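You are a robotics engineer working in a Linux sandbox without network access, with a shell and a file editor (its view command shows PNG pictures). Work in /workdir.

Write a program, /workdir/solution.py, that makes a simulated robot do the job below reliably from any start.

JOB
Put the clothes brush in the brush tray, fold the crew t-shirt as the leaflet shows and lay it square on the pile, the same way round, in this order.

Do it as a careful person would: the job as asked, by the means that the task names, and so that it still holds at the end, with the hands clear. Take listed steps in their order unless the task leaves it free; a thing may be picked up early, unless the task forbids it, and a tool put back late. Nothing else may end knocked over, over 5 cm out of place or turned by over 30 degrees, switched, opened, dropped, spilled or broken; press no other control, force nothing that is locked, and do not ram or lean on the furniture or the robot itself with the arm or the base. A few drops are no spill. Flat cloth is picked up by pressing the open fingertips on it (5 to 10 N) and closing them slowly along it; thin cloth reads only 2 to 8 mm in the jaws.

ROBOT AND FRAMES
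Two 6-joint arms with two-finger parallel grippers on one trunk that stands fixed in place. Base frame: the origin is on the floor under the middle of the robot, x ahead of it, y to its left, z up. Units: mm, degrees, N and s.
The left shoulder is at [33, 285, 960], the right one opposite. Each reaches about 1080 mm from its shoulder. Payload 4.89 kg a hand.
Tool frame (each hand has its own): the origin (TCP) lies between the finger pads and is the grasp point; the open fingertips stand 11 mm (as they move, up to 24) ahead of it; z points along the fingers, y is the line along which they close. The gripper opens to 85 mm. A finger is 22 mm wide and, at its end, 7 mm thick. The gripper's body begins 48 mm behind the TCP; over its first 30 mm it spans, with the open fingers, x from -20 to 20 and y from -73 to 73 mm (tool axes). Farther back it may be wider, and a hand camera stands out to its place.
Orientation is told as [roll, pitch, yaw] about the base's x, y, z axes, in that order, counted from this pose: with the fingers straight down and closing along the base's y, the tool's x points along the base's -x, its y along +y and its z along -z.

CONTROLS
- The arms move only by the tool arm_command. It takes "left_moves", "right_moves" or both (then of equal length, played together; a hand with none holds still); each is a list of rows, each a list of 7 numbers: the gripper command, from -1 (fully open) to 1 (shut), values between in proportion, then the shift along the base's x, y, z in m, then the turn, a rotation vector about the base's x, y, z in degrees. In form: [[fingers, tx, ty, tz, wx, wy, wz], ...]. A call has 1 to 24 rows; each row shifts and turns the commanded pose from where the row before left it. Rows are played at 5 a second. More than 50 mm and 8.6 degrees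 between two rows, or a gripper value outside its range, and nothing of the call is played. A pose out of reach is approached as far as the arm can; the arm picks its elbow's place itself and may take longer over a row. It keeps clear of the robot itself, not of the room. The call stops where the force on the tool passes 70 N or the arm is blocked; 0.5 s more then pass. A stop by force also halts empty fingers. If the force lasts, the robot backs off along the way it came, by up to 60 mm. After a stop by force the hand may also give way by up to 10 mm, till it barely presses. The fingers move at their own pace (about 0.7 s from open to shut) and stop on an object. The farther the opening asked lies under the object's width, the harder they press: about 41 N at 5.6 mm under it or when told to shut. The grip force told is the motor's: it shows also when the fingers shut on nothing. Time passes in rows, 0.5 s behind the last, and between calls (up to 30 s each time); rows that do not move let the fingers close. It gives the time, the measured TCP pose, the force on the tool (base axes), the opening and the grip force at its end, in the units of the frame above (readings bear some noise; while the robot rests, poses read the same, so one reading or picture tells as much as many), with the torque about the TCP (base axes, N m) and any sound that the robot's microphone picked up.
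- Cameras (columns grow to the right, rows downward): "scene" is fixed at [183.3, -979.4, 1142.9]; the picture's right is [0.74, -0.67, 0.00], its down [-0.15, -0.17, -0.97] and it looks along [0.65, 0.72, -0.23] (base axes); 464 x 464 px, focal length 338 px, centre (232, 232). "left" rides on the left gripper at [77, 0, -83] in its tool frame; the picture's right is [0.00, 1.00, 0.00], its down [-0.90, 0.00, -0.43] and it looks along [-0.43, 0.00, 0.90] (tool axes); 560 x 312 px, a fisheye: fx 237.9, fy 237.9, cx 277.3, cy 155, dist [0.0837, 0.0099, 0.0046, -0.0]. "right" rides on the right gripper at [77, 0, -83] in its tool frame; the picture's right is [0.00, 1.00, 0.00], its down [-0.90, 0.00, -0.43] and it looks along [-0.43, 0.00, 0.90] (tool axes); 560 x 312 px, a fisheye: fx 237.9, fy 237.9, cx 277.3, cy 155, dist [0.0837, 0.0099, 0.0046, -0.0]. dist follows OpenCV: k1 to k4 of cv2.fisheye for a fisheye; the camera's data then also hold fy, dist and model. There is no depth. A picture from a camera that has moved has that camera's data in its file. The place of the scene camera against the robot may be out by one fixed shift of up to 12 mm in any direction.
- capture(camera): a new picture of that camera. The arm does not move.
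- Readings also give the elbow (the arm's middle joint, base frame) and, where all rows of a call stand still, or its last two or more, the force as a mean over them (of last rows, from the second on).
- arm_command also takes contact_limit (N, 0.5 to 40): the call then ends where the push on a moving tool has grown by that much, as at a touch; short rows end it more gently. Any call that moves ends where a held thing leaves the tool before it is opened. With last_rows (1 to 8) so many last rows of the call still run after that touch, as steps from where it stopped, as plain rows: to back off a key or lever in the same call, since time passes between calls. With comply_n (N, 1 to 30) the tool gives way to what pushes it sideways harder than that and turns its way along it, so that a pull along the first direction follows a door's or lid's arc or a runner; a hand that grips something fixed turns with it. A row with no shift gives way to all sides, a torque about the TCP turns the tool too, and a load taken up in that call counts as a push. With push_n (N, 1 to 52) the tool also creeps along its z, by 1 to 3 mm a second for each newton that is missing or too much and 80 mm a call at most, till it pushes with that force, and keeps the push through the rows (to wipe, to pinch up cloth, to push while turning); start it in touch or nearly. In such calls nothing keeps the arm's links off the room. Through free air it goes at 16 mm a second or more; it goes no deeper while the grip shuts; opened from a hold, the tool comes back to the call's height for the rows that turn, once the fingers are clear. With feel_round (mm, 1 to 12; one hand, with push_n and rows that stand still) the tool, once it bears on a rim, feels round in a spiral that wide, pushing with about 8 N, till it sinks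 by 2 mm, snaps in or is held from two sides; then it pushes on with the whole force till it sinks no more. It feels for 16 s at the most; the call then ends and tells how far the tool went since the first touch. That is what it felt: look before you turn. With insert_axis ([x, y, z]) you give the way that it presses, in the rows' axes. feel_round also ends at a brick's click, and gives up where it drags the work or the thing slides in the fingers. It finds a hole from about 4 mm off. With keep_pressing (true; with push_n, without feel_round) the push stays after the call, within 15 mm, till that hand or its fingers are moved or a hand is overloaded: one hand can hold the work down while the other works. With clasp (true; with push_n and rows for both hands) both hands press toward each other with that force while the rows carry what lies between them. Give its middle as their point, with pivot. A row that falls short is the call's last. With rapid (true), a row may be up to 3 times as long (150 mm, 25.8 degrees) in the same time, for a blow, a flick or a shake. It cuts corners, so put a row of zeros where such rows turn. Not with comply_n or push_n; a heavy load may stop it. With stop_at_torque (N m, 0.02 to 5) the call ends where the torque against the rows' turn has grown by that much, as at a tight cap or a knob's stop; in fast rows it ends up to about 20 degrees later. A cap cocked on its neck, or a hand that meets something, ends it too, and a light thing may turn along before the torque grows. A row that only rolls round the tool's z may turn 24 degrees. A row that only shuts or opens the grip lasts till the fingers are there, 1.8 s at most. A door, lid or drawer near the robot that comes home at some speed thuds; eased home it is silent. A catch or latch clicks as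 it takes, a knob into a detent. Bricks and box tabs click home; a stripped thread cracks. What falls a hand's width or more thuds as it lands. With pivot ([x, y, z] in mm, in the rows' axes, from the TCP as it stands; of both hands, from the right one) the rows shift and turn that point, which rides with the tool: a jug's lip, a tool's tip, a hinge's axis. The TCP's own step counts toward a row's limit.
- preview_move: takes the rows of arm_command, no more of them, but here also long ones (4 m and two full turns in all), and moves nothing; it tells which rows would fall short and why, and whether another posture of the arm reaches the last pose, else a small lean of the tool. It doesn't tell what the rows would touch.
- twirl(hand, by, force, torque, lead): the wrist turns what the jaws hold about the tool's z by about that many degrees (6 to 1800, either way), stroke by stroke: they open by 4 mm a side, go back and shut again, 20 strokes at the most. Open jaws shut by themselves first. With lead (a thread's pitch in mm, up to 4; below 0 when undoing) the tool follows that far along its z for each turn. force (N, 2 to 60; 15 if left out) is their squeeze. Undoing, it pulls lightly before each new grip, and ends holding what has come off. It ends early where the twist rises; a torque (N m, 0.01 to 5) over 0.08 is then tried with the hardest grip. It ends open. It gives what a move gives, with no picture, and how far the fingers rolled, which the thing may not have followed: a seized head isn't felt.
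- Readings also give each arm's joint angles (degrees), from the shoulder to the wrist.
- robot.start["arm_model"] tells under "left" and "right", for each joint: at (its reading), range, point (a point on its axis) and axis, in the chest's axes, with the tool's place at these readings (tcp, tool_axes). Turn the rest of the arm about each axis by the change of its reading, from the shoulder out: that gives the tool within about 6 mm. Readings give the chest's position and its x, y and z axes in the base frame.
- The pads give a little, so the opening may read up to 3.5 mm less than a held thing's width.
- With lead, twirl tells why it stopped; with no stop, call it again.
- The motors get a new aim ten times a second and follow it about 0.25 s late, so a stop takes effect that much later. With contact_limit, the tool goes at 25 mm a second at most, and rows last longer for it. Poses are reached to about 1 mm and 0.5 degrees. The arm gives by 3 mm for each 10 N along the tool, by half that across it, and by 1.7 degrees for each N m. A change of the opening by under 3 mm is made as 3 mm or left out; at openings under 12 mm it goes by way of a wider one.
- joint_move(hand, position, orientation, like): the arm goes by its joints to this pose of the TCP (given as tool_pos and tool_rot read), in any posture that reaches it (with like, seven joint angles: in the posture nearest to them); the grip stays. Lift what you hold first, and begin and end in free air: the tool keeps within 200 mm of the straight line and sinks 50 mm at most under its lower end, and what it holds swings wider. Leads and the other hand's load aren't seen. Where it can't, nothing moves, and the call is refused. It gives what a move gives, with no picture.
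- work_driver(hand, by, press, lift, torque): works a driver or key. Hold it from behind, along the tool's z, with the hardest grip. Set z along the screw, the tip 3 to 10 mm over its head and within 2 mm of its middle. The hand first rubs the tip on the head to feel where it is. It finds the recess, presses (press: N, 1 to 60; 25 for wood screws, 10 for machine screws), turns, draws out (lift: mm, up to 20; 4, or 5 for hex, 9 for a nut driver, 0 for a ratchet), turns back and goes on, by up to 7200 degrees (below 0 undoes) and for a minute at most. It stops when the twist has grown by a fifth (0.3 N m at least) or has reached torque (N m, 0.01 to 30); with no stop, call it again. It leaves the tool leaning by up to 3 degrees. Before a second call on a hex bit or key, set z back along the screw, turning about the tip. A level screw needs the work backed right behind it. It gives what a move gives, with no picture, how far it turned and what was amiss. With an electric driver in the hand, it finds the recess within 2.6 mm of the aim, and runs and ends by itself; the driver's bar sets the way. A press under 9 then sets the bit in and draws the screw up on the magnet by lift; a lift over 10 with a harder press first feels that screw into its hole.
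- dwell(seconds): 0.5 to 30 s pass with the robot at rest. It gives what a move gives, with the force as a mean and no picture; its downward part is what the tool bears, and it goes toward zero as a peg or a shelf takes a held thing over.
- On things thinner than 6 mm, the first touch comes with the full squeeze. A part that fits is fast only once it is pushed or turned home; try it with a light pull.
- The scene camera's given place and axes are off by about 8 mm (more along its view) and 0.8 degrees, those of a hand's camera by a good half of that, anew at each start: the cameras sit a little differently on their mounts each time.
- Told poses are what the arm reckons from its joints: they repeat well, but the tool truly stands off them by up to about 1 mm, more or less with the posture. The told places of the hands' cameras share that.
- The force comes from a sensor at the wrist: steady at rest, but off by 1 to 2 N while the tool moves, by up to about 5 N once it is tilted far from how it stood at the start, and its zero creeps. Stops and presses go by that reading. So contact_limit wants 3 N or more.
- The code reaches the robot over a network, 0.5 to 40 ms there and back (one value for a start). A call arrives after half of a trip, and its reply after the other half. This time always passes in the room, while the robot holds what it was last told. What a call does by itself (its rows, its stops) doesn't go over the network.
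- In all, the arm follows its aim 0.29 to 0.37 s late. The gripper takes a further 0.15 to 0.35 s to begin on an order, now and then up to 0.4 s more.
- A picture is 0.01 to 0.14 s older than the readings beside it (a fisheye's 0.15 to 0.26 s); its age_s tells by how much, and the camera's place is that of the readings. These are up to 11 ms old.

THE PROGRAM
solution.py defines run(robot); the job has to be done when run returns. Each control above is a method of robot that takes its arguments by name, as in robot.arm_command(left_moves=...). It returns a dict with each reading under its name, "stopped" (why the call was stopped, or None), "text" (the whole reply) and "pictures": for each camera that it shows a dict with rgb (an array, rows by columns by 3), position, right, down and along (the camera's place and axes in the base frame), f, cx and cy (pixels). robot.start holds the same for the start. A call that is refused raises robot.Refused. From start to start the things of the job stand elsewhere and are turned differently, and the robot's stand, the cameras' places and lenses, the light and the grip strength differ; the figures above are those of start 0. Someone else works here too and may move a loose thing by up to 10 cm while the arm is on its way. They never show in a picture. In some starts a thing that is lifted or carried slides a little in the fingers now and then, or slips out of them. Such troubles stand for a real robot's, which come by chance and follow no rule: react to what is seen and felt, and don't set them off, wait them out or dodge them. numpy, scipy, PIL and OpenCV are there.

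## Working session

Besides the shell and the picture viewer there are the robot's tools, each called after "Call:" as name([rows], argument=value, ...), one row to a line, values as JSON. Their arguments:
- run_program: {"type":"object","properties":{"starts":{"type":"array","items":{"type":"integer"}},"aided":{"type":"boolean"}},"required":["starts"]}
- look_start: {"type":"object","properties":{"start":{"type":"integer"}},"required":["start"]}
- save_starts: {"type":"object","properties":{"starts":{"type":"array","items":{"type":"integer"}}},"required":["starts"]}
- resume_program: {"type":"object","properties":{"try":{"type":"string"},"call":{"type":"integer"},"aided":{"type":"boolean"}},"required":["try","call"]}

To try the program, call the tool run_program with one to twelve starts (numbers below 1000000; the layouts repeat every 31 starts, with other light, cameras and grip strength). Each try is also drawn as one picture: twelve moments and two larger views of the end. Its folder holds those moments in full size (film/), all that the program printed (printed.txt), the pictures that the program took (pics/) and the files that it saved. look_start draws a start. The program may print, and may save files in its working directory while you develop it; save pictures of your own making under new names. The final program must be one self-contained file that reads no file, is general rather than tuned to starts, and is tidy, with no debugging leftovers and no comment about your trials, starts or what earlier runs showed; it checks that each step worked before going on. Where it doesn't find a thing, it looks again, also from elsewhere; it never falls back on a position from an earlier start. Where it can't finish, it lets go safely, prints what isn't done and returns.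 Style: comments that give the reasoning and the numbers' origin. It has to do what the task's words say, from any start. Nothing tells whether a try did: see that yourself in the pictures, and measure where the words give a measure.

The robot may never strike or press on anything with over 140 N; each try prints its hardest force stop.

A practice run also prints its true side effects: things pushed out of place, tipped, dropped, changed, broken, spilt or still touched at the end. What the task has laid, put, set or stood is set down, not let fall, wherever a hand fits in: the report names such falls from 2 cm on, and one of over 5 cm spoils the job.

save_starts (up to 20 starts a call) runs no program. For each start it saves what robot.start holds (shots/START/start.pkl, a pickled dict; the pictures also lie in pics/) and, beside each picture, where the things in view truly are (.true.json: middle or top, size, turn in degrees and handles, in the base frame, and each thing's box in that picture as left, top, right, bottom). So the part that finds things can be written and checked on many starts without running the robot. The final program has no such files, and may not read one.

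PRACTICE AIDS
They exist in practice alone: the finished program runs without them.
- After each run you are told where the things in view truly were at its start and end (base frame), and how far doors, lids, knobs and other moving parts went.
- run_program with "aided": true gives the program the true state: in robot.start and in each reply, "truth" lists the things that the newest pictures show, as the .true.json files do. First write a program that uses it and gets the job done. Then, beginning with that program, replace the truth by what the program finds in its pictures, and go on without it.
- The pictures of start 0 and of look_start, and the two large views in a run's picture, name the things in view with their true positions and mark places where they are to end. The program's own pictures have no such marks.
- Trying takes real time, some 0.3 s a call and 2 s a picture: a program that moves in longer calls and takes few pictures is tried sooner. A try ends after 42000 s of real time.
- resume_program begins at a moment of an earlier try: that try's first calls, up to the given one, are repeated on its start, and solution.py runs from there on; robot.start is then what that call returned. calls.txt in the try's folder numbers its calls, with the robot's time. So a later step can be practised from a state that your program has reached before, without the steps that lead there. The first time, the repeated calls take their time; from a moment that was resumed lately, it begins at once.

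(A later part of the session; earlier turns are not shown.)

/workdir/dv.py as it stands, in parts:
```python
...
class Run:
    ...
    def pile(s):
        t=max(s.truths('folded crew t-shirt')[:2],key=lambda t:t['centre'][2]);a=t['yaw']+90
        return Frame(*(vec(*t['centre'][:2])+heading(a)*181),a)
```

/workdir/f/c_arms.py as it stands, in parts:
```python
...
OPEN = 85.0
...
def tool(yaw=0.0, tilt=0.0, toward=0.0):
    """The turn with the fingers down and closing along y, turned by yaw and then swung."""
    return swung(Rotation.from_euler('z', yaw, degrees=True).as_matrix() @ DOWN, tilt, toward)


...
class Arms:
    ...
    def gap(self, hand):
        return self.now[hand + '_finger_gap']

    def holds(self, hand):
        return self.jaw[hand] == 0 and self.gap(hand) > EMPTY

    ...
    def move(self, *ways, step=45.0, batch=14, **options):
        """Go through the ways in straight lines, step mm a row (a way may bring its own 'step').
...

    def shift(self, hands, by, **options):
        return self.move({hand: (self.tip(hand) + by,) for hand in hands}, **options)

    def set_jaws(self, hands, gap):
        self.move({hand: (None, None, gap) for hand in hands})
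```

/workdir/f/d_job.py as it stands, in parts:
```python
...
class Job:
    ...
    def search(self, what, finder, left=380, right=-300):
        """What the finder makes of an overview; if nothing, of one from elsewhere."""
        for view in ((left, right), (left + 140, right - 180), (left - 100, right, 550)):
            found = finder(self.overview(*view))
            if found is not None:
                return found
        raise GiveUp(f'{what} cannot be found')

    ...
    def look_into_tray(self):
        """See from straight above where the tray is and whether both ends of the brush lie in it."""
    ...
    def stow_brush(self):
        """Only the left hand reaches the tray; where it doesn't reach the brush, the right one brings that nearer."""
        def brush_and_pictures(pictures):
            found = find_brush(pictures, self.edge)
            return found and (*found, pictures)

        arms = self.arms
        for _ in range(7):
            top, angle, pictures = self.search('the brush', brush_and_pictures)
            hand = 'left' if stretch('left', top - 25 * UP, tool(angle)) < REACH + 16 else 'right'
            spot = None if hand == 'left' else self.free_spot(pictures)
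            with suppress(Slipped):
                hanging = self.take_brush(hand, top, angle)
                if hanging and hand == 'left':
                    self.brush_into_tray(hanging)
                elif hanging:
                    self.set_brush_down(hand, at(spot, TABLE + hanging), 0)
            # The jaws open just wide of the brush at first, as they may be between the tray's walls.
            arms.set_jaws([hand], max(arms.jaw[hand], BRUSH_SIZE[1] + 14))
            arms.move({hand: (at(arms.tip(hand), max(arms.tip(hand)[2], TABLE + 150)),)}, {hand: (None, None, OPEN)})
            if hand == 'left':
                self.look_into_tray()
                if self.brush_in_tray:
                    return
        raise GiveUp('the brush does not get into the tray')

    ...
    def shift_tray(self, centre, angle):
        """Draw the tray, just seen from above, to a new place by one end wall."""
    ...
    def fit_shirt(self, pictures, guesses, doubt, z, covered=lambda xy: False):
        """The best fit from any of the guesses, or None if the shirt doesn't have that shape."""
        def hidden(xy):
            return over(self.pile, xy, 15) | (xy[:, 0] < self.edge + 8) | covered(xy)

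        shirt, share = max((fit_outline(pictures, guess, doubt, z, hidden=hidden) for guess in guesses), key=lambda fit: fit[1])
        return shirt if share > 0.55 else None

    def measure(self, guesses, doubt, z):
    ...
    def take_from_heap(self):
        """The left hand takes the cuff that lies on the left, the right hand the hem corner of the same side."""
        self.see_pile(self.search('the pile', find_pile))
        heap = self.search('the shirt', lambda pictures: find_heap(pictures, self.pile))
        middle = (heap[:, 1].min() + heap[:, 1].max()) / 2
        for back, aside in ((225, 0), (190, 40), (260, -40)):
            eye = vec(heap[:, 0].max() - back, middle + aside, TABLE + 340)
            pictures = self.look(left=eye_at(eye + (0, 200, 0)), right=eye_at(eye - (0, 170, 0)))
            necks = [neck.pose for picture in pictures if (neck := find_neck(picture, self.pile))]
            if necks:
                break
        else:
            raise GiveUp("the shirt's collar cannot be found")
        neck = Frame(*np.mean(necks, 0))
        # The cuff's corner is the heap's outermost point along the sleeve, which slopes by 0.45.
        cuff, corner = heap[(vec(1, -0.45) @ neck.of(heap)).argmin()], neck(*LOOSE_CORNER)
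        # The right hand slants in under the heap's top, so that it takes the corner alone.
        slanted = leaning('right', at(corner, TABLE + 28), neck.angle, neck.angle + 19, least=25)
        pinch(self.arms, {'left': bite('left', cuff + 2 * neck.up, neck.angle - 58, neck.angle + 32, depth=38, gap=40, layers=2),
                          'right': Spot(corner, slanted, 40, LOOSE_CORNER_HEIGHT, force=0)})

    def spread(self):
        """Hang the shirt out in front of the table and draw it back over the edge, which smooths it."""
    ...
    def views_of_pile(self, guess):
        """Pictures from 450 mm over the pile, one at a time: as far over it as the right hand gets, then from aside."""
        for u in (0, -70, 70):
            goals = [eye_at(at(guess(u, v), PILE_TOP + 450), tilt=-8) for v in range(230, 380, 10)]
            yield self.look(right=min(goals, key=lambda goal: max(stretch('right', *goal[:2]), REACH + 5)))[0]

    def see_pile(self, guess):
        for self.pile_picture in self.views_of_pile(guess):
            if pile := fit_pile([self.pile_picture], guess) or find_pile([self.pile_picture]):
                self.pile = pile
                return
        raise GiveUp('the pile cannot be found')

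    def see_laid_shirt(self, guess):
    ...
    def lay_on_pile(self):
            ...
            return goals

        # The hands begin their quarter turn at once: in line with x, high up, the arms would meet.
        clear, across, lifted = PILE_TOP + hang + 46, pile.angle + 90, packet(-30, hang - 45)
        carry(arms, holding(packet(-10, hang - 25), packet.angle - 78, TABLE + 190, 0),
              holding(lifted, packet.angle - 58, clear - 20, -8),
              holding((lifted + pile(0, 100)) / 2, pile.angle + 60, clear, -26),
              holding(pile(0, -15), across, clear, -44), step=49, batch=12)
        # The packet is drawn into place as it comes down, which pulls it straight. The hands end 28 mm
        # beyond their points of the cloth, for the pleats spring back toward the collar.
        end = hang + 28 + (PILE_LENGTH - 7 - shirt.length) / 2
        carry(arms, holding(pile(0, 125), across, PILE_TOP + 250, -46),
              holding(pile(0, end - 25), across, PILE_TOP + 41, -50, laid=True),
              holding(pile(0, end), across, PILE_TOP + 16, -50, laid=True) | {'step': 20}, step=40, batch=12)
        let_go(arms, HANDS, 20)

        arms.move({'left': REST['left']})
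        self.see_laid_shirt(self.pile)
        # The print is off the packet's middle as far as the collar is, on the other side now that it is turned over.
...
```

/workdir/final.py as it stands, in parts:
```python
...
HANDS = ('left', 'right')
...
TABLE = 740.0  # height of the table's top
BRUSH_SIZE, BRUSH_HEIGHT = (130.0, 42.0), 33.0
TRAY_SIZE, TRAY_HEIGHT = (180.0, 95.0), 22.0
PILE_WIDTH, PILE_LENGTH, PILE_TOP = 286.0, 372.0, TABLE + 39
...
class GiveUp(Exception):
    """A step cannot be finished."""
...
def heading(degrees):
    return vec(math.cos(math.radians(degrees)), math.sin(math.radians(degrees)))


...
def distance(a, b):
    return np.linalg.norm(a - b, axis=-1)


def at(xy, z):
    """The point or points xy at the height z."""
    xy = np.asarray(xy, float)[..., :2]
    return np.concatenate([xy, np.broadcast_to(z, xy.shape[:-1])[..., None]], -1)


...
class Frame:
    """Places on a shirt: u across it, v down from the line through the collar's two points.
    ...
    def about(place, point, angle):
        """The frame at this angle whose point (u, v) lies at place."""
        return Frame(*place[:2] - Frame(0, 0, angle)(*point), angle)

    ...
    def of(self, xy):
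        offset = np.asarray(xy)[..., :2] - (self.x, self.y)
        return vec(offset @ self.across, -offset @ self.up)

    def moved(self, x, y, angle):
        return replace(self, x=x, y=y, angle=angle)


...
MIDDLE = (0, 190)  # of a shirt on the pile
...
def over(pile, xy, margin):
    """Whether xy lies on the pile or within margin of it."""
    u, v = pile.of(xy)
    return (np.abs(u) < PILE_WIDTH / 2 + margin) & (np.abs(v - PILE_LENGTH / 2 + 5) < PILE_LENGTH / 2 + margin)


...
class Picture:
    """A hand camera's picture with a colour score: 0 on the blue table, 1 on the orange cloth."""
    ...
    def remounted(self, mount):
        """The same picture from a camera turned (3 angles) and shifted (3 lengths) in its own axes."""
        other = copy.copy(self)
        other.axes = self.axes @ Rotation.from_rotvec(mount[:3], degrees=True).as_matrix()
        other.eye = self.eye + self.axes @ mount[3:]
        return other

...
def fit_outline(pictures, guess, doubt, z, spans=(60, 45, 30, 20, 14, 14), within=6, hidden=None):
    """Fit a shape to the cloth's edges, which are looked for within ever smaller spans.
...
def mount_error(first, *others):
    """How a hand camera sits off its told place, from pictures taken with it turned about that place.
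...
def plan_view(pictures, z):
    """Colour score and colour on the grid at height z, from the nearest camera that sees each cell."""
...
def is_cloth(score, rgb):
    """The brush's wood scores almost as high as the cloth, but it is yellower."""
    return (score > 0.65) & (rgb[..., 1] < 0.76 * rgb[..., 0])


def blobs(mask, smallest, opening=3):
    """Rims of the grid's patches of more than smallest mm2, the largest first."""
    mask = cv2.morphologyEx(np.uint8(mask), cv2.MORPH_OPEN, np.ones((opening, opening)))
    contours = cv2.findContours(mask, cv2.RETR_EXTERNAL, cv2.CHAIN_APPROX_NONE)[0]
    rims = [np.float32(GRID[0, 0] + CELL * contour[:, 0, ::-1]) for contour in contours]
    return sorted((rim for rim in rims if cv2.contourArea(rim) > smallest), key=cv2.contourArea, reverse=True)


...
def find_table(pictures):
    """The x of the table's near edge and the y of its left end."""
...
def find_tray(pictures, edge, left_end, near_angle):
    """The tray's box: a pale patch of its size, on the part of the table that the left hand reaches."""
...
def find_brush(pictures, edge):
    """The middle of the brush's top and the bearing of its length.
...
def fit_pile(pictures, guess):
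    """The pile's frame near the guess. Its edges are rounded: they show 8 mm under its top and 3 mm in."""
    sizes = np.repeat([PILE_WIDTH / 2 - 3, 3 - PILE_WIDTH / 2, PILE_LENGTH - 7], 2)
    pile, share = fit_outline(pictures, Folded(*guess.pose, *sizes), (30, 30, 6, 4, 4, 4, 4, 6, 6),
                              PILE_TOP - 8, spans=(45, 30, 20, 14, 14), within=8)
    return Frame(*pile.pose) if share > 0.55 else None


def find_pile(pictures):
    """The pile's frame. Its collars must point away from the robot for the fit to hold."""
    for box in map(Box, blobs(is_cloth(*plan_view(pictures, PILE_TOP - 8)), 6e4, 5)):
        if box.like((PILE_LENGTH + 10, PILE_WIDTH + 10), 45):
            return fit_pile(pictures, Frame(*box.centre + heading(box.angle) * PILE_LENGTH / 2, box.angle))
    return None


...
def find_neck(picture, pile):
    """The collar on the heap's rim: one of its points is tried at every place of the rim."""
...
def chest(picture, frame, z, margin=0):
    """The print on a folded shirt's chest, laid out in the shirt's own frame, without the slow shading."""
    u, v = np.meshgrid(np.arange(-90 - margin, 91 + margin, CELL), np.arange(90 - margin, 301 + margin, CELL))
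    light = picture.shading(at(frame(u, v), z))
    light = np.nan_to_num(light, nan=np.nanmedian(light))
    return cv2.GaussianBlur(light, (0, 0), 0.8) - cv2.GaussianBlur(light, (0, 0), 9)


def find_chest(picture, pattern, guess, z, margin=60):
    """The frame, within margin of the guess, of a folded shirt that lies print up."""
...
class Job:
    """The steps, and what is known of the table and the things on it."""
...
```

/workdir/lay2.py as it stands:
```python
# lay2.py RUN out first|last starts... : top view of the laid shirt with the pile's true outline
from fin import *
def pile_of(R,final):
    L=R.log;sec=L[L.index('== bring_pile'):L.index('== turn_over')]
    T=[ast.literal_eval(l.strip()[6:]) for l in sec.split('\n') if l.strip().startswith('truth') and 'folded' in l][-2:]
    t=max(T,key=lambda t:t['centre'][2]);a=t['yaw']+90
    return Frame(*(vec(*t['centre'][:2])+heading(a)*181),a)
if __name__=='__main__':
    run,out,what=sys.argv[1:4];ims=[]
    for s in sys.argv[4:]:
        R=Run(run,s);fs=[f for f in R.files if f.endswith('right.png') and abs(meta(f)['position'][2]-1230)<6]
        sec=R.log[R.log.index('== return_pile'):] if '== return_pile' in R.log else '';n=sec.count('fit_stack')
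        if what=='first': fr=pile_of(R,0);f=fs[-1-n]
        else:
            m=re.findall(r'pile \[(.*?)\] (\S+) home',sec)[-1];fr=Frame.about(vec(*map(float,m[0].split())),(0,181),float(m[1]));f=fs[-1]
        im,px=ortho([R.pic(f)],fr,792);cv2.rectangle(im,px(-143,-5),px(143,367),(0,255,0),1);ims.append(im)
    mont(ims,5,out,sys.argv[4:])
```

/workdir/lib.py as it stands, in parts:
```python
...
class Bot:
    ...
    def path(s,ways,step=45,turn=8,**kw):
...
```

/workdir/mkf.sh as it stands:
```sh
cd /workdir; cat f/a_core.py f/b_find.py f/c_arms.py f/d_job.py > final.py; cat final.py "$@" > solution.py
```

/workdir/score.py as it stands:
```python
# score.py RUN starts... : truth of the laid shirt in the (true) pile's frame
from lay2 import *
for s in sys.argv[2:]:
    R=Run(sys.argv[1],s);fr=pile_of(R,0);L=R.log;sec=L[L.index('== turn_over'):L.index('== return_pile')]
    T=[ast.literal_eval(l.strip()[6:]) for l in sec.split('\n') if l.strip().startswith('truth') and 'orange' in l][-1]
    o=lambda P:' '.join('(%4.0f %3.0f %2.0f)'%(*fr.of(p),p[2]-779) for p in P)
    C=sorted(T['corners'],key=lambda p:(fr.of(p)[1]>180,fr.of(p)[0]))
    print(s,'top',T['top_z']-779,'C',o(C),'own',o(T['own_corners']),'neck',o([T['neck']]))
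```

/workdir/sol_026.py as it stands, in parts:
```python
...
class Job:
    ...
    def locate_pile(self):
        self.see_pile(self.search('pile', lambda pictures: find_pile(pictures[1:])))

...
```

```bash
cd /workdir; for s in 1209 1272 1312 1348 1366 1418 1444 1479 1500 1543 1558; do echo -n "$s "; grep FIT runs/026_start$s/log.txt | tail -1 | cut -c9-75 | tr '\n' ' '; grep "print at" runs/026_start$s/log.txt; done; python score.py 026 1209 1272 1312 1348 1366 1418 1444 1479 1500 1543 1558
```

```text
1209 [ 743.4  505.    94.6  153.1  153.8 -132.1 -149.1  363.1  357. ] se   print at [-12.   4.] 0.5
1272 [ 760.3  511.3   89.   136.5  145.3 -142.4 -140.6  355.9  357.5] se   print at [-19.7   7. ] 2.999999999999999
1312 [ 789.4  475.7   93.2  161.1  158.6 -122.4 -135.2  368.9  359.4] se   print at [ 4. -4.] -1.0
1348 [ 757.4  503.8   89.2  143.2  144.8 -133.9 -135.2  361.4  357.2] se   print at [-12.    0.6] 3.5
1366 [ 758.8  506.6   89.1  136.2  140.4 -137.2 -134.7  361.2  358.9] se   print at [-8.   0.4] 2.5
1418 [ 804.2  478.9   89.1  148.8  157.1 -126.1 -129.1  361.6  352.4] se   print at [-5.9  2.3] 1.9999999999999991
1444 [ 772.2  502.8   89.2  137.   144.4 -151.6 -147.6  359.3  354.9] se   print at [-21.9   3.2] 4.0
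1479 [ 749.1  512.2   88.7  154.1  155.6 -126.7 -136.   359.9  353. ] se   print at [-5.9  2.3] 1.9999999999999991
1500 [ 753.   502.2   88.7  146.5  151.2 -129.4 -131.   358.4  358.5] se   print at [-4.1 -1.8] 2.5
1543 [ 743.4  507.6   95.8  142.1  148.7 -132.3 -149.2  369.9  355.8] se   print at [-2.  2.] 0.5
1558 [ 750.9  499.6   93.2  148.3  156.2 -128.8 -145.3  365.   349.9] se   print at [-0.  2.] -1.0
1209 top 35.0 C (-150  43  5) ( 120  36 10) (-140 373 26) ( 141 362 23) own ( -55  91 11) ( 119  52 11) ( -58 163 10) ( -24 113 18) neck ( -14  26  2)
1272 top 37.0 C (-159  54 -7) ( 127  42  9) (-128 385 11) ( 131 362 14) own ( -92  94  6) ( 106  62 12) ( -27 162  5) (  -7 117 14) neck ( -29  30  2)
1312 top 38.0 C (-153  43 -1) ( 129  30  9) (-131 376 22) ( 137 364 12) own ( -82 109 13) (  93  70  7) ( -25 145  6) (  16 106 13) neck (   4  20  2)
1348 top 34.0 C (-158  48  0) ( 197  57 -30) (-127 375 22) ( 122 345 19) own ( -97  76  6) ( 123  67  2) ( 100  37  5) (   3 121 13) neck ( -28  21  2)
1366 top 37.0 C (-164  57  3) ( 126  37  1) (-120 385 16) ( 128 368 18) own (-125  82  5) (  77  75 10) ( -16 138  9) (  -6 120 20) neck ( -18  28  2)
1418 top 37.0 C (-157  57 -8) ( 119  30 10) (-126 388 31) ( 140 358 19) own ( -78 101  9) (  66  52  7) ( -33 143  5) ( -22 113 19) neck ( -16  27  2)
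1444 top 35.0 C (-154  48 -3) ( 126  38  5) (-123 384 24) ( 135 354 25) own ( -96  90  9) (  81  63  5) ( -23 134  7) (  -1 117 22) neck ( -33  31  2)
1479 top 34.0 C (-152  49 -3) ( 129  32 13) (-131 381 29) ( 131 362 17) own ( -75  85  7) (  85  48  3) ( -53 146  7) (  -4 114 21) neck (  -6  24  2)
1500 top 37.0 C (-156  50 -2) ( 127  27 11) (-125 380 23) ( 136 364 17) own ( -70  97  7) (  61  64  3) ( -19 139 19) (  -3 111 10) neck ( -10  23  2)
1543 top 40.0 C (-151  44 15) ( 132  37  7) (-131 381 28) ( 146 358 11) own ( -93  96  7) ( 105  67  6) ( -16 143  6) (  17 116 17) neck (  -4  26  2)
1558 top 34.0 C (-148  47 -2) ( 134  36 11) (-132 377 28) ( 139 359  9) own ( -91  82 13) (  75  56  7) ( -52 164  6) ( -16 107  6) neck (  -3  24  2)
```

```bash
cd /workdir/f && python - <<'EOF'
s=open('d_job.py').read()
def rep(a,b):
    global s
    assert s.count(a)==1,(s.count(a),a)
    s=s.replace(a,b)
rep("arms.set_jaws([hand], max(arms.jaw[hand], BRUSH_SIZE[1] + 14))","arms.set_jaws([hand], min(max(arms.gap(hand), BRUSH_SIZE[1]) + 14, OPEN))")
rep("""        self.see_pile(self.search('the pile', find_pile))
""","""        self.see_pile(self.search_pile())
""")
rep("""    def see_pile(self, guess):
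        for self.pile_picture in self.views_of_pile(guess):
            if pile := fit_pile([self.pile_picture], guess) or find_pile([self.pile_picture]):
                self.pile = pile
                return
        raise GiveUp('the pile cannot be found')
""","""    def search_pile(self):
        \"\"\"The pile stands on the right, so the right hand's pictures are the ones that count.\"\"\"
        return self.search('the pile', lambda pictures: find_pile(pictures[1:]))

    def see_pile(self, guess):
        for picture in self.views_of_pile(guess):
            if pile := fit_pile([picture], guess):
                self.pile, self.pile_picture = pile, picture
                return
            guess = self.search_pile()
        raise GiveUp("the pile's outline is not clear")
""")
rep("""        # The packet is drawn into place as it comes down, which pulls it straight. The hands end 28 mm
        # beyond their points of the cloth, for the pleats spring back toward the collar.
""","""        # The packet is drawn into place as it comes down, which pulls it straight. The hands end 28 mm
        # beyond their points of the cloth: an allowance for its stretch and the slant of the fingers.
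""")
rep("""        arms = self.arms

        def wall(centre, angle, up):
            return at(centre + heading(angle) * (TRAY_SIZE[0] / 2 + aim_off), TABLE + 10 + up), tool(angle - 90)

        # The jaws open 21 mm to pass between wall and brush. After a miss they aim a little to either side.
        for aim_off in (0, 4, -3, 8, 0):
            tray = self.tray
            arms.move({'left': (*wall(tray.centre, tray.angle, 60), 21)}, {'left': wall(tray.centre, tray.angle, 22)})
            with suppress(Slipped):
                if not arms.move({'left': wall(tray.centre, tray.angle, 0)}, contact_limit=5):
                    arms.set_jaws(['left'], 0)
                if arms.holds('left') and arms.gap('left') < 10:
                    if abs(angle - tray.angle) > 45:
                        # It swings round only where its corners are clear of both the shirt and the table's end.
                        arms.move({'left': wall(vec(self.edge + 115, self.left_end - 150), min(angle, tray.angle), 2)})
                    arms.move({'left': wall(centre, angle, 2)})
""","""        arms = self.arms

        def wall(middle, facing, outside, up, gap=None):
            tip = at(middle + heading(facing) * (TRAY_SIZE[0] / 2 + outside), TABLE + 10 + up)
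            return {'left': (tip, tool(facing - 90), gap)}

        # The jaws open 21 mm to pass between wall and brush. After a miss they aim a little to either side.
        for outside in (0, 4, -3, 8, 0):
            tray = self.tray
            arms.move(wall(tray.centre, tray.angle, outside, 60, gap=21), wall(tray.centre, tray.angle, outside, 22))
            with suppress(Slipped):
                if not arms.move(wall(tray.centre, tray.angle, outside, 0), contact_limit=5):
                    arms.set_jaws(['left'], 0)
                if arms.holds('left') and arms.gap('left') < 10:
                    # It swings round only where its corners are clear of both the shirt and the table's end.
                    clear = wall(vec(self.edge + 115, self.left_end - 150), min(angle, tray.angle), outside, 2)
                    goal = wall(centre, angle, outside, 2)
                    arms.move(*([clear, goal] if abs(angle - tray.angle) > 45 else [goal]))
""")
rep("""    def shift(self""","") if "def shift(self" in s else None
open('d_job.py','w').write(s)
s=open('c_arms.py').read()
rep("""    def shift(self, hands, by, **options):
        return self.move({hand: (self.tip(hand) + by,) for hand in hands}, **options)

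""","")
open('c_arms.py','w').write(s)
EOF
cd /workdir; sh mkf.sh; cat > eq.py <<'EOF'
# compare the motions of the run-026 program and the final one, with the finders stubbed
import sys
args=sys.argv[1:];sys.argv=sys.argv[:1]
exec(open('mock.py').read())
import types,io,contextlib
class Rec(M):
    def __init__(s,n): super().__init__(n); s.track=[]
    def arm_command(s,**k):
        r=super().arm_command(**k); r['stopped']=None
        for h in HANDS:
            if s.l[h+'_finger_gap']<3: r[h+'_finger_gap']=s.l[h+'_finger_gap']=s.shut
        s.track.append((s.step,np.r_[r['left_tool_pos'],r['left_tool_rot'],r['left_finger_gap'],r['right_tool_pos'],r['right_tool_rot'],r['right_finger_gap']],len(k.get('left_moves') or k.get('right_moves'))));return r
def play(path,n,new):
    d=f'/tmp/mock/x_start{n}';os.makedirs(d,exist_ok=True);os.chdir(d)
    G={};exec(compile(open(path).read(),path,'exec'),G)
    r=Rec(n);r.shut=6.;T={t['name']:t for t in r.start['truth']}
    c=T['orange crew t-shirt']['centre'];dx,dy=round(c[0]-845),round(c[1]-15);b=T['clothes brush']['centre']
    F,vec=G['Frame'],G['vec'];pile=F.about(vec(b[0]+14,b[1]-12),(0,181),(-10,0,13)[n%3])
    G['find_pile']=lambda *a:pile;G['fit_pile']=lambda p,g:g
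    G['find_heap']=lambda *a:np.array([[650+dx,-310+dy],[1052+dx,100+dy],[815+dx,370+dy]],float)
    G['find_neck']=lambda *a:F(1051+dx,59+dy,1.3);G['edge_offsets']=lambda pic,pts,*a:np.zeros(len(pts))+2;G['chest']=lambda *a:None
    G['Arms'].picture=lambda s,h:None
    G['mount_error']=lambda *a:np.zeros(6);G['find_table']=lambda p:(600.+dx,650.+dy)
    tray=types.SimpleNamespace(centre=vec(725+dx,345+dy),angle=97.,size=vec(180,95));G['find_tray']=lambda *a:types.SimpleNamespace(**vars(job.tray or tray))
    st={'top':vec(b[0],b[1],812),'a':12.}
    G['find_brush']=lambda *a:(st['top'].copy(),st['a']);G['Job'].free_spot=lambda s,p:vec(700,-100)
    old=G['Job'].set_brush_down
    def sbd(s,hand,spot,angle,*a):
        old(s,hand,spot,angle,*a);st['top']=vec(*spot[:2],775);st['a']=angle
    G['Job'].set_brush_down=sbd
    job=G['Job'](r)
    if new:
        G['fit_outline']=lambda pics,g,*a,**k:(g,1);G['find_chest']=lambda p,pa,g,z:g
        steps=[job.survey,job.stow_brush,job.park_tray,lambda:(job.take_from_heap(),job.spread()),job.fold_far_side,job.push_away,job.fold_near_side,job.draw_near,job.fold_hem,job.bring_pile,job.lay_on_pile,job.return_pile,job.return_tray,job.leave]
    else:
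        G['fit_outline']=lambda pics,o,g,*a,**k:(np.array(g,float),None,np.zeros(3));G['find_chest']=lambda p,pa,g,z:(g,1)
        for k in('fit_stack','scene','logtruth','log'):G[k]=lambda *a:None
        G['Job'].inspect=lambda s:None;G['V'].update(sweep=45,slant=60,cuff=-70,toe=0);P={}
        def ch(f):
            def g():P['p']=f(P['p'])
            return g
        def park():P['home']=job.tray.centre.copy(),job.tray.angle;job.shift_tray(vec(job.edge+115,job.left_end-50),180)
        steps=[job.survey,job.stow_brush,park,lambda:(job.locate_pile(),P.update(p=job.spread())),*map(ch,(job.fold_far_side,job.push_far,job.fold_near_side,job.draw_near,job.fold_hem,job.bring_pile,job.turn_over,job.return_pile)),lambda:(job.look_into_tray(),job.shift_tray(*P['home']))]
    for i,f in enumerate(steps):
        r.step=i;r.shut=42. if i==1 else 6.;f()
    return r
if __name__=='__main__':
  np.set_printoptions(precision=0,suppress=True,linewidth=200)
  for n in map(int,args):
    a,b=play('/workdir/sol_026.py',n,0),play('/workdir/final.py',n,1);print('== start',n,a.l['t'],b.l['t'])
    for i in range(14):
        A,B=[[t for t in r.track if t[0]==i] for r in(a,b)]
        if len(A)==len(B): print(i,len(A),'max diff per call',np.array([np.abs(x[1]-y[1]).max() for x,y in zip(A,B)]),'rows',[y[2]-x[2] for x,y in zip(A,B) if x[2]!=y[2]])
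        else: print(i,len(A),len(B),'nearest',np.array([min(np.abs(x[1]-y[1]).max() for x in A or B) for y in B]))
EOF
python eq.py 0 23
```

```text
Folded: 275 mm wide at the collar, 283 at the crease, 360 long.
Laid: -4 mm across, 0 mm along and 0.0 degrees off the pile.
== start 0 254.3 256.6
0 5 max diff per call [0. 0. 0. 0. 0.] rows []
1 24 max diff per call [0. 0. 0. 0. 0. 0. 0. 0. 0. 0. 0. 0. 0. 0. 0. 0. 0. 0. 0. 0. 0. 0. 0. 0.] rows []
2 6 max diff per call [0. 0. 0. 0. 0. 0.] rows []
3 21 max diff per call [0. 1. 0. 0. 0. 0. 0. 0. 0. 0. 0. 0. 0. 0. 0. 0. 0. 0. 0. 0. 0.] rows []
4 14 max diff per call [0. 0. 0. 0. 0. 0. 0. 0. 0. 0. 0. 0. 0. 0.] rows []
5 12 max diff per call [0. 0. 0. 0. 0. 0. 0. 0. 0. 0. 0. 0.] rows []
6 13 max diff per call [ 0.   0.   0.   0.   0.   0.   0.   0.   0.   0.  23.2 21.8  0.1] rows [-1]
7 12 max diff per call [5.2 8.7 8.7 8.7 8.7 8.7 8.7 8.7 9.7 2.6 2.6 0.2] rows [1]
8 18 max diff per call [3.2 5.3 5.3 5.3 5.3 5.3 5.3 5.3 5.3 5.3 4.7 3.3 3.3 4.4 5.7 7.4 3.6 0.3] rows [1]
9 8 max diff per call [0.4 1.1 0.4 1.1 2.2 3.1 3.1 3.1] rows []
10 19 max diff per call [ 6.   6.   6.   6.   6.   6.   6.   6.   5.8  5.8  7.2 21.5 12.8 17.  16.9  9.5  3.1  9.5  3.1] rows [-1]
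11 6 max diff per call [3.1 2.2 1.1 0.5 0.5 1.1] rows []
12 7 max diff per call [1.1 1.1 1.1 1.1 1.1 1.1 1.1] rows []
13 0 1 nearest [0.]
!!REACH right [ 956.   56. 1005.] 817
!!REACH right [ 956.   56. 1005.] 817
Folded: 275 mm wide at the collar, 283 at the crease, 360 long.
Laid: -4 mm across, 0 mm along and 0.0 degrees off the pile.
== start 23 252.6 255.1
0 5 max diff per call [0. 0. 0. 0. 0.] rows []
1 24 max diff per call [0. 0. 0. 0. 0. 0. 0. 0. 0. 0. 0. 0. 0. 0. 0. 0. 0. 0. 0. 0. 0. 0. 0. 0.] rows []
2 6 max diff per call [0. 0. 0. 0. 0. 0.] rows []
3 21 max diff per call [0. 1. 0. 0. 0. 0. 0. 0. 0. 0. 0. 0. 0. 0. 0. 0. 0. 0. 0. 0. 0.] rows []
4 14 max diff per call [0. 0. 0. 0. 0. 0. 0. 0. 0. 0. 0. 0. 0. 0.] rows []
5 12 max diff per call [0. 0. 0. 0. 0. 0. 0. 0. 0. 0. 0. 0.] rows []
6 13 max diff per call [ 0.   0.   0.   0.   0.   0.   0.   0.   0.   0.  21.7 18.6  0.1] rows []
7 12 max diff per call [5.2 8.7 8.7 8.7 8.7 8.7 8.7 8.7 5.3 2.7 2.7 0.2] rows []
8 18 max diff per call [3.  5.1 5.1 5.1 5.1 5.1 5.1 5.1 5.1 5.1 6.8 6.  6.  4.6 3.2 3.5 1.4 0.2] rows [1]
9 8 max diff per call [0.2 1.  0.5 0.8 1.6 3.2 3.2 3.2] rows []
10 19 max diff per call [ 6.   6.   6.   6.   6.   6.   6.   6.   5.5  5.5  6.7 21.6 12.4 16.6 16.5  8.2  3.7  9.6  3.2] rows [-1]
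11 5 max diff per call [3.2 1.7 0.5 0.5 1. ] rows []
12 7 max diff per call [1. 1. 1. 1. 1. 1. 1.] rows []
13 0 1 nearest [0.]
```

```bash
cd /workdir; cat > fv.py <<'EOF'
# dev loader for the final program's functions + a run's pictures
import glob,json,re,sys,ast,os
from final import *
np.set_printoptions(precision=1, suppress=True, linewidth=200)
def load(f,mount=None):
    d=json.load(open(f[:-4]+'.json'));d['rgb']=cv2.imread(f)[...,::-1].copy()
    p=Picture(d);p.file=f
    return p if mount is None else p.remounted(mount)
class Run:
    def __init__(s,run,n):
        s.dir=f'/workdir/runs/{run}_start{n}';s.files=[f for f in sorted(glob.glob(s.dir+'/pics/*.png')) if '/000_' not in f]
        s.mount={}
        for h in HANDS:
            t,ti,o=[load(f) for f in [f for f in s.files if h in f][:3]];s.mount[h]=mount_error(o,t,ti)
    def pic(s,f): return load(f,s.mount['left' if 'left' in f else 'right'])
    def eye(s,f): return np.array(json.load(open(f[:-4]+'.json'))['position'])
EOF
cat > t_share.py <<'EOF'
from fv import *
import time
for n in sys.argv[1:]:
    R=Run('026',n);L=open(R.dir+'/log.txt').read()
    edge=float(re.search(r'table (\S+)',L)[1]);arr=lambda s:np.array(s.split(),float)
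    G=[arr(x) for x in re.findall(r'guess \[(.*?)\]',L)];F=[arr(x) for x in re.findall(r'FIT +\[(.*?)\]',L)]
    pl=re.search(r'\npile \[(.*?)\] (\S+)',L);pile=Frame.about(arr(pl[1]),(0,181),float(pl[2]))
    hs=[f for f in R.files if 'scene' not in f];z=[R.eye(f)[2] for f in hs]
    i0=[i for i,f in enumerate(hs) if 'right' in f and abs(z[i]-1250)<9 and abs(R.eye(f)[0]-620)<12][0]
    sets=[[hs[i0]]]+[[hs[i],hs[i+1]] for i in range(i0,len(hs)-1) if 'left' in hs[i] and abs(z[i]-1290)<9][:5]
    job=Job.__new__(Job);job.pile,job.edge=pile,edge;out=[]
    far=arr(re.search(r'\nfar .*?l:\[(.*?)\]',L)[1])
    specs=[(Unfolded,(30,30,5,15,15,8),4),(HalfFolded,(15,15,3,25,25,3,8,3,3),6),(HalfFolded,(30,30,4,8,8,12,10,12,12),6),(Folded,(20,20,3,8,8,25,25,8,8),9),(Folded,(30,30,4,8,8,12,12,8,8),9),(Folded,(15,20,3,6,10,6,10,25,25),13)]
    for k,((C,d,h),fs,g,f) in enumerate(zip(specs,sets,G,F)):
        hid=lambda xy:over(pile,xy,15)|(xy[:,0]<edge+8)|((distance(xy,far[:2])<230)&(k==0))
        P=[R.pic(x) for x in fs];t=time.time();sh,share=fit_outline(P,C(*g),d,TABLE+h,hidden=hid);t=time.time()-t
        o=f'{share:.2f}({np.abs(vec(*astuple(sh))-f).max():.1f})'
        if k in(2,4):
            alt=[fit_outline(P,C(*g).moved(*p),d,TABLE+h,hidden=hid)[1] for p in np.linspace(g[:3],F[k-1][:3],3)[1:]]
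            go=C(*g);miss=max(distance(sh(*q),go(*q)) for q in [(-110 if k==4 else 70,90),(-110 if k==4 else 110,630)]);o+=f'[{alt[0]:.2f} {alt[1]:.2f} miss {miss:.0f}]'
        out.append(o)
    print(n,*out,f'{t:.2f}s')
EOF
python t_share.py 1209 1272 1312 1348 1366 1418 1444 1479 1500 1543 1558
```

```text
1209 0.99(0.1) 0.96(0.3) 0.89(0.0)[0.90 0.19 miss 7] 0.97(0.1) 0.98(0.0)[0.98 0.11 miss 4] 0.98(0.1) 0.02s
1272 0.99(0.0) 0.87(0.0) 0.79(0.0)[0.74 0.18 miss 7] 0.90(0.0) 0.96(0.1)[0.97 0.15 miss 4] 0.98(0.1) 0.02s
1312 0.94(0.0) 0.93(0.0) 0.72(0.0)[0.64 0.24 miss 22] 0.86(0.1) 0.94(0.0)[0.93 0.13 miss 4] 0.96(0.0) 0.02s
1348 0.99(0.1) 0.96(0.0) 0.76(0.0)[0.78 0.18 miss 9] 0.97(0.0) 1.00(0.0)[0.99 0.17 miss 6] 0.99(0.0) 0.02sTraceback (most recent call last):
  File "/workdir/t_share.py", line 9, in <module>
    i0=[i for i,f in enumerate(hs) if 'right' in f and abs(z[i]-1250)<9 and abs(R.eye(f)[0]-620)<12][0]
       ~~~~~~~~~~~~~~~~~~~~~~~~~~~~~~~~~~~~~~~~~~~~~~~~~~~~~~~~~~~~~~~~~~~~~~~~~~~~~~~~~~~~~~~~~~~~~^^^
IndexError: list index out of range
```

```bash
cd /workdir; sed -i 's/abs(z\[i\]-1250)<9 and abs(R.eye(f)\[0\]-620)<12/abs(z[i]-1250)<25 and abs(R.eye(f)[0]-620)<45 and R.eye(f)[1]>0/' t_share.py; python t_share.py 1366 1418 1444 1479 1500 1543 1558
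cd f; python - <<'EOF'
s=open('d_job.py').read()
def rep(a,b):
    global s
    assert s.count(a)==1,(s.count(a),a)
    s=s.replace(a,b)
rep('''        """The best fit from any of the guesses, or None if the shirt doesn't have that shape."""
''','''        """The first fit that matches most of the outline in view, or None if the shirt doesn't have that shape."""
''')
rep('''        shirt, share = max((fit_outline(pictures, guess, doubt, z, hidden=hidden) for guess in guesses), key=lambda fit: fit[1])
        return shirt if share > 0.55 else None
''','''        fits = (fit_outline(pictures, guess, doubt, z, hidden=hidden) for guess in guesses)
        return next((shirt for shirt, share in fits if share > 0.5), None)
''')
open('d_job.py','w').write(s)
EOF
cd ..; sh mkf.sh; awk 'length>120{print FILENAME":"FNR": "length}' f/*.py | wc -l
```

```text
1366 0.97(0.0) 0.80(0.0) 0.76(0.2)[0.71 0.19 miss 8] 0.87(0.0) 0.99(0.1)[0.99 0.17 miss 8] 0.98(0.0) 0.02s
1418 0.92(0.4) 0.91(0.1) 0.76(0.0)[0.74 0.19 miss 12] 0.91(0.1) 0.96(0.0)[0.96 0.16 miss 8] 0.99(0.0) 0.02s
1444 0.99(0.0) 0.82(0.0) 0.74(0.3)[0.74 0.19 miss 16] 0.89(0.1) 0.94(0.0)[0.93 0.17 miss 6] 0.98(0.1) 0.02s
1479 0.99(0.0) 0.96(0.0) 0.81(0.2)[0.79 0.18 miss 7] 0.96(0.0) 1.00(0.1)[0.99 0.16 miss 4] 0.85(0.1) 0.02s
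1500 0.99(0.0) 1.00(0.0) 0.81(0.0)[0.71 0.18 miss 9] 0.96(0.1) 1.00(0.1)[1.00 0.16 miss 3] 0.99(0.0) 0.02s
1543 0.97(0.2) 0.92(0.1) 0.88(0.1)[0.87 0.20 miss 5] 0.96(0.1) 0.95(0.1)[0.95 0.11 miss 5] 0.97(0.0) 0.02s
1558 0.94(0.0) 0.94(0.1) 0.79(0.1)[0.81 0.20 miss 6] 0.93(0.0) 0.93(0.1)[0.93 0.07 miss 4] 0.92(0.1) 0.02s
14
```

```bash
cd /workdir; cat > t_find.py <<'EOF'
from fv import *
O={};exec(open('core.py').read()+open('arms.py').read()+open('find.py').read(),O);O['log']=lambda *a:None
for n in sys.argv[1:]:
    R=Run('026',n);hs=[f for f in R.files if 'scene' not in f];P=[R.pic(f) for f in hs[6:8]]
    L=open(R.dir+'/log.txt').read()
    print(n,np.abs(np.r_[R.mount['left'],R.mount['right']]-np.ravel([eval(x) for x in re.search(r'mount (\[.*?\]) (\[.*?\])',L).groups()])).max().round(3),end=' ')
    e,l=find_table(P);t=find_tray(P,e,l,90);b=find_brush(P,e);b0=O['find_brush'](P,e);print(e,l,t.centre-O['find_tray'](P,e,l,90).centre,b[0]-b0[0],end=' ')
    i=[i for i,f in enumerate(hs) if 'left' in f and abs(R.eye(f)[2]-1080)<6 and 'right' in hs[i+1] and abs(R.eye(hs[i+1])[2]-1080)<6][0]
    ov=[R.pic(f) for f in hs[i-2:i]];pile=find_pile(ov[1:]);both=find_pile(ov);pv=R.pic(hs[i-3]);pile=fit_pile([pv],pile);print(vec(*pile.pose),both and vec(*both.pose),end=' ')
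    for f in hs[i:i+2]:
        a=find_neck(R.pic(f),pile);o=O['find_neck']([R.pic(f)],O['Frame'](*pile.pose));print(vec(*a.pose)-vec(*o.origin,o.angle),end=' ')
    vs=[f for f in hs[i:] if 'right' in f and abs(R.eye(f)[2]-1230)<5];pl=re.findall(r'\npile \[(.*?)\] (\S+)',L)[2];g=Frame.about(vec(*map(float,pl[0].split())),(0,181),float(pl[1]))
    vs=[f for f in vs if abs(R.eye(f)[1]-g(0,230)[1])<40];pat=chest(R.pic(vs[0]),g,PILE_TOP);s=find_chest(R.pic(vs[1]),pat,g,PILE_TOP+16);print(s and g.of(s(*MIDDLE))-MIDDLE)
EOF
python t_find.py 1209 1272 1312 1348 1366 1418 1444 1479 1500 1543 1558; python - <<'EOF'
import ast,sys
src=open('/workdir/final.py').read();t=ast.parse(src)
names={n.id for n in ast.walk(t) if isinstance(n,ast.Name) and isinstance(n.ctx,ast.Load)}|{n.attr for n in ast.walk(t) if isinstance(n,ast.Attribute)}
defs=[n.name for n in ast.walk(t) if isinstance(n,(ast.FunctionDef,ast.ClassDef))]+[x.id for n in t.body if isinstance(n,ast.Assign) for x in ast.walk(n) if isinstance(x,ast.Name) and isinstance(x.ctx,ast.Store)]
print('unused',[d for d in defs if d not in names and not d.startswith('__')])
EOF
```

```text
1209 0.005 600.0 646.0 [0. 0.] [0. 0. 0.] [1013.4 -492.7    1.1] [1009.9 -493.7    0.3] [0. 0. 0.] [0. 0. 0.] [-12.   4.]
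1272 0.005 598.0 746.0 [0. 0.] [0. 0. 0.] unused ['run']
Traceback (most recent call last):
  File "/workdir/t_find.py", line 8, in <module>
    i=[i for i,f in enumerate(hs) if 'left' in f and abs(R.eye(f)[2]-1080)<6 and 'right' in hs[i+1] and abs(R.eye(hs[i+1])[2]-1080)<6][0]
      ~~~~~~~~~~~~~~~~~~~~~~~~~~~~~~~~~~~~~~~~~~~~~~~~~~~~~~~~~~~~~~~~~~~~~~~~~~~~~~~~~~~~~~~~~~~~~~~~~~~~~~~~~~~~~~~~~~~~~~~~~~~~~~~~^^^
IndexError: list index out of range
```

```bash
cd /workdir; sed -i 's/-1080)<6/-1080)<16/g; s/-1230)<5/-1230)<16/' t_find.py; python t_find.py 1272 1312 1348 1366 1418 1444 1479 1500 1543 1558; cmp final.py solution.py && echo same
```

```text
1272 0.005 598.0 746.0 [0. 0.] [0. 0. 0.] [1025.6 -414.9   -5.6] [1022.1 -414.7   -5.9] [0. 0. 0.] sameTraceback (most recent call last):
  File "/workdir/t_find.py", line 11, in <module>
    a=find_neck(R.pic(f),pile);o=O['find_neck']([R.pic(f)],O['Frame'](*pile.pose));print(vec(*a.pose)-vec(*o.origin,o.angle),end=' ')
                                                                                              ^^^^^^
AttributeError: 'NoneType' object has no attribute 'pose'
```

```bash
cd /workdir; grep -h necks runs/026_*/log.txt | sed 's/np.float64//g; s/array//g'; sed -i 's/print(vec(\*a.pose)-vec(\*o.origin,o.angle),end=. .)/print(vec(*a.pose)-vec(*o.origin,o.angle) if a and o else (a,o),end=" ")/' t_find.py; python t_find.py 1272 1312 1348 1366 1418 1444 1479 1500 1543 1558
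```

```text
necks [(([1051.1,   56.8]), (1.1)), (([1052.3,   59.2]), (1.4))]
necks [(([1049. ,  158.9]), (1.2))]
necks [(([1098.6,  159.1]), (1.4)), (([1101.1,  158.2]), (1.4))]
necks [(([1049.3,  211.3]), (1.3))]
necks [(([1052.5,  258.8]), (1.5)), (([1049.5,  258.5]), (1.6))]
necks [(([1104.1,  258.7]), (1.3)), (([1103.6,  259.5]), (1.4))]
necks [(([1051.8,   58.6]), (1.3)), (([1051.1,   60.8]), (1.3))]
necks [(([1048.5,  108.9]), (1.4)), (([1054.7,  114.1]), (0.9))]
necks [(([1050.3,  158.3]), (1.3)), (([1051.3,  161.5]), (1.8))]
necks [(([1052.2,  210.8]), (1.3)), (([1047.6,  204.1]), (1.7))]
necks [(([1050.6,  256. ]), (1.0)), (([1052.3,  259.4]), (1.4))]
1272 0.005 598.0 746.0 [0. 0.] [0. 0. 0.] [1025.6 -414.9   -5.6] [1022.1 -414.7   -5.9] [0. 0. 0.] (None, None) [-19.7   7. ]
1312 0.004 650.0 746.0 [0. 0.] [0. 0. 0.] Traceback (most recent call last):
  File "/workdir/t_find.py", line 9, in <module>
    ov=[R.pic(f) for f in hs[i-2:i]];pile=find_pile(ov[1:]);both=find_pile(ov);pv=R.pic(hs[i-3]);pile=fit_pile([pv],pile);print(vec(*pile.pose),both and vec(*both.pose),end=' ')
                                                                                                      ~~~~~~~~^^^^^^^^^^^
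  File "/workdir/final.py", line 497, in fit_pile
    pile, share = fit_outline(pictures, Folded(*guess.pose, *sizes), (30, 30, 6, 4, 4, 4, 4, 6, 6),
                                                ^^^^^^^^^^
AttributeError: 'NoneType' object has no attribute 'pose'
```

```bash
cd /workdir; cat > t_find2.py <<'EOF'
from fv import *
import final
old=final.fit_outline
def spy(*a,**k):
    r=old(*a,**k);print('   fit',type(r[0]).__name__,vec(*astuple(r[0])),round(r[1],2));return r
final.fit_outline=spy
for n in sys.argv[1:]:
    R=Run('026',n);hs=[f for f in R.files if 'scene' not in f]
    i=[i for i,f in enumerate(hs) if 'left' in f and abs(R.eye(f)[2]-1080)<16 and 'right' in hs[i+1] and abs(R.eye(hs[i+1])[2]-1080)<16][0]
    print(n,[(os.path.basename(f),R.eye(f).round().tolist()) for f in hs[i-7:i+2]])
    pl=re.search(r'\npile \[(.*?)\] (\S+)',open(R.dir+'/log.txt').read());pile=Frame.about(vec(*map(float,pl[1].split())),(0,181),float(pl[2]))
    for f in hs[i-5:i]:
        if 'right' in f:
            P=R.pic(f);print('  ',os.path.basename(f),[(b.size,round(b.filled,2)) for b in map(Box, blobs(is_cloth(*plan_view([P], PILE_TOP - 8)), 6e4, 5))],find_pile([P]))
    for f in hs[i:i+2]: find_neck(R.pic(f),pile)
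EOF
python t_find2.py 1312 1272 1348
```

```text
1312 [('178_right.png', [599.0, 1.0, 1288.0]), ('182_left.png', [816.0, -62.0, 843.0]), ('183_right.png', [570.0, -79.0, 831.0]), ('186_left.png', [817.0, -65.0, 809.0]), ('187_right.png', [570.0, -85.0, 797.0]), ('191_left.png', [816.0, -64.0, 822.0]), ('192_right.png', [570.0, -85.0, 809.0]), ('197_left.png', [821.0, 87.0, 1087.0]), ('198_right.png', [574.0, 78.0, 1071.0])]
   183_right.png [] None
   187_right.png [] None
   192_right.png [] None
   fit Neck [1422.5   45.1   20.6   10.9] 0.09
   fit Neck [1330.5   49.   -60.    10. ] 0.0
1272 [('061_left.png', [697.0, 392.0, 1060.0]), ('072_left.png', [713.0, 695.0, 1060.0]), ('074_left.png', [600.0, 380.0, 1290.0]), ('075_right.png', [600.0, -300.0, 1290.0]), ('077_right.png', [745.0, -387.0, 1230.0]), ('080_left.png', [600.0, 380.0, 1290.0]), ('081_right.png', [600.0, -301.0, 1290.0]), ('083_left.png', [818.0, 328.0, 1080.0]), ('084_right.png', [810.0, -45.0, 1071.0])]
   fit Folded [1023.9 -414.1   -5.9  140.5  140.  -139.7 -140.2  368.5  363.5] 0.94
   075_right.png [(array([585.9, 369.7]), 0.7), (array([361. , 283.2]), 0.93)] Frame(x=np.float64(1023.8749170519184), y=np.float64(-414.1108122840333), angle=np.float64(-5.864281211692978))
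   fit Folded [1025.6 -414.9   -5.6  140.4  138.7 -139.8 -138.7  365.4  360.9] 0.95
   077_right.png [(array([575.8, 341.7]), 0.72), (array([357.6, 281.8]), 0.92)] Frame(x=np.float64(1025.6203446547945), y=np.float64(-414.9104923132206), angle=np.float64(-5.605269281976387))
   fit Folded [1022.9 -414.5   -5.8  140.5  140.1 -139.7 -140.3  368.3  363.4] 0.93
   081_right.png [(array([584.6, 369.8]), 0.7), (array([361.7, 283.5]), 0.93)] Frame(x=np.float64(1022.8567107195483), y=np.float64(-414.4505903629993), angle=np.float64(-5.834550624168563))
   fit Neck [1049.   158.9    1.2    6.8] 1.0
   fit Neck [986.  -96.8 -32.9   6.3] 0.51
1348 [('059_left.png', [696.0, 425.0, 1061.0]), ('069_left.png', [716.0, 748.0, 1060.0]), ('071_left.png', [601.0, 381.0, 1291.0]), ('072_right.png', [602.0, -301.0, 1290.0]), ('075_right.png', [746.0, -379.0, 1229.0]), ('077_left.png', [601.0, 381.0, 1291.0]), ('078_right.png', [602.0, -301.0, 1290.0]), ('080_left.png', [821.0, 378.0, 1081.0]), ('081_right.png', [807.0, -0.0, 1064.0])]
   fit Folded [1040.4 -334.7    8.3  140.9  140.3 -139.9 -140.7  367.9  363.4] 0.94
   072_right.png [(array([581.4, 367.7]), 0.7), (array([361.2, 283.7]), 0.93)] Frame(x=np.float64(1040.4367946723369), y=np.float64(-334.7481409582585), angle=np.float64(8.327837565797871))
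   fit Folded [1039.4 -334.4    8.8  140.2  138.5 -139.6 -138.2  364.5  360.3] 0.93
   075_right.png [(array([569.1, 350.2]), 0.72), (array([356. , 280.7]), 0.92)] Frame(x=np.float64(1039.3966368869212), y=np.float64(-334.39140294403734), angle=np.float64(8.78197001835448))
   fit Folded [1038.6 -334.9    8.4  140.8  140.2 -139.7 -140.7  367.5  363.1] 0.93
   078_right.png [(array([579.7, 367.2]), 0.7), (array([360.5, 283.5]), 0.93)] Frame(x=np.float64(1038.6356622239666), y=np.float64(-334.9060670694633), angle=np.float64(8.395208977311654))
   fit Neck [1049.3  211.3    1.3    6.8] 1.0
   fit Neck [979.3 -60.3 -28.7  10. ] 0.33
```

```bash
cd /workdir; cp final.py final_027.py; cmp final.py solution.py
```

```text
(no output)
```

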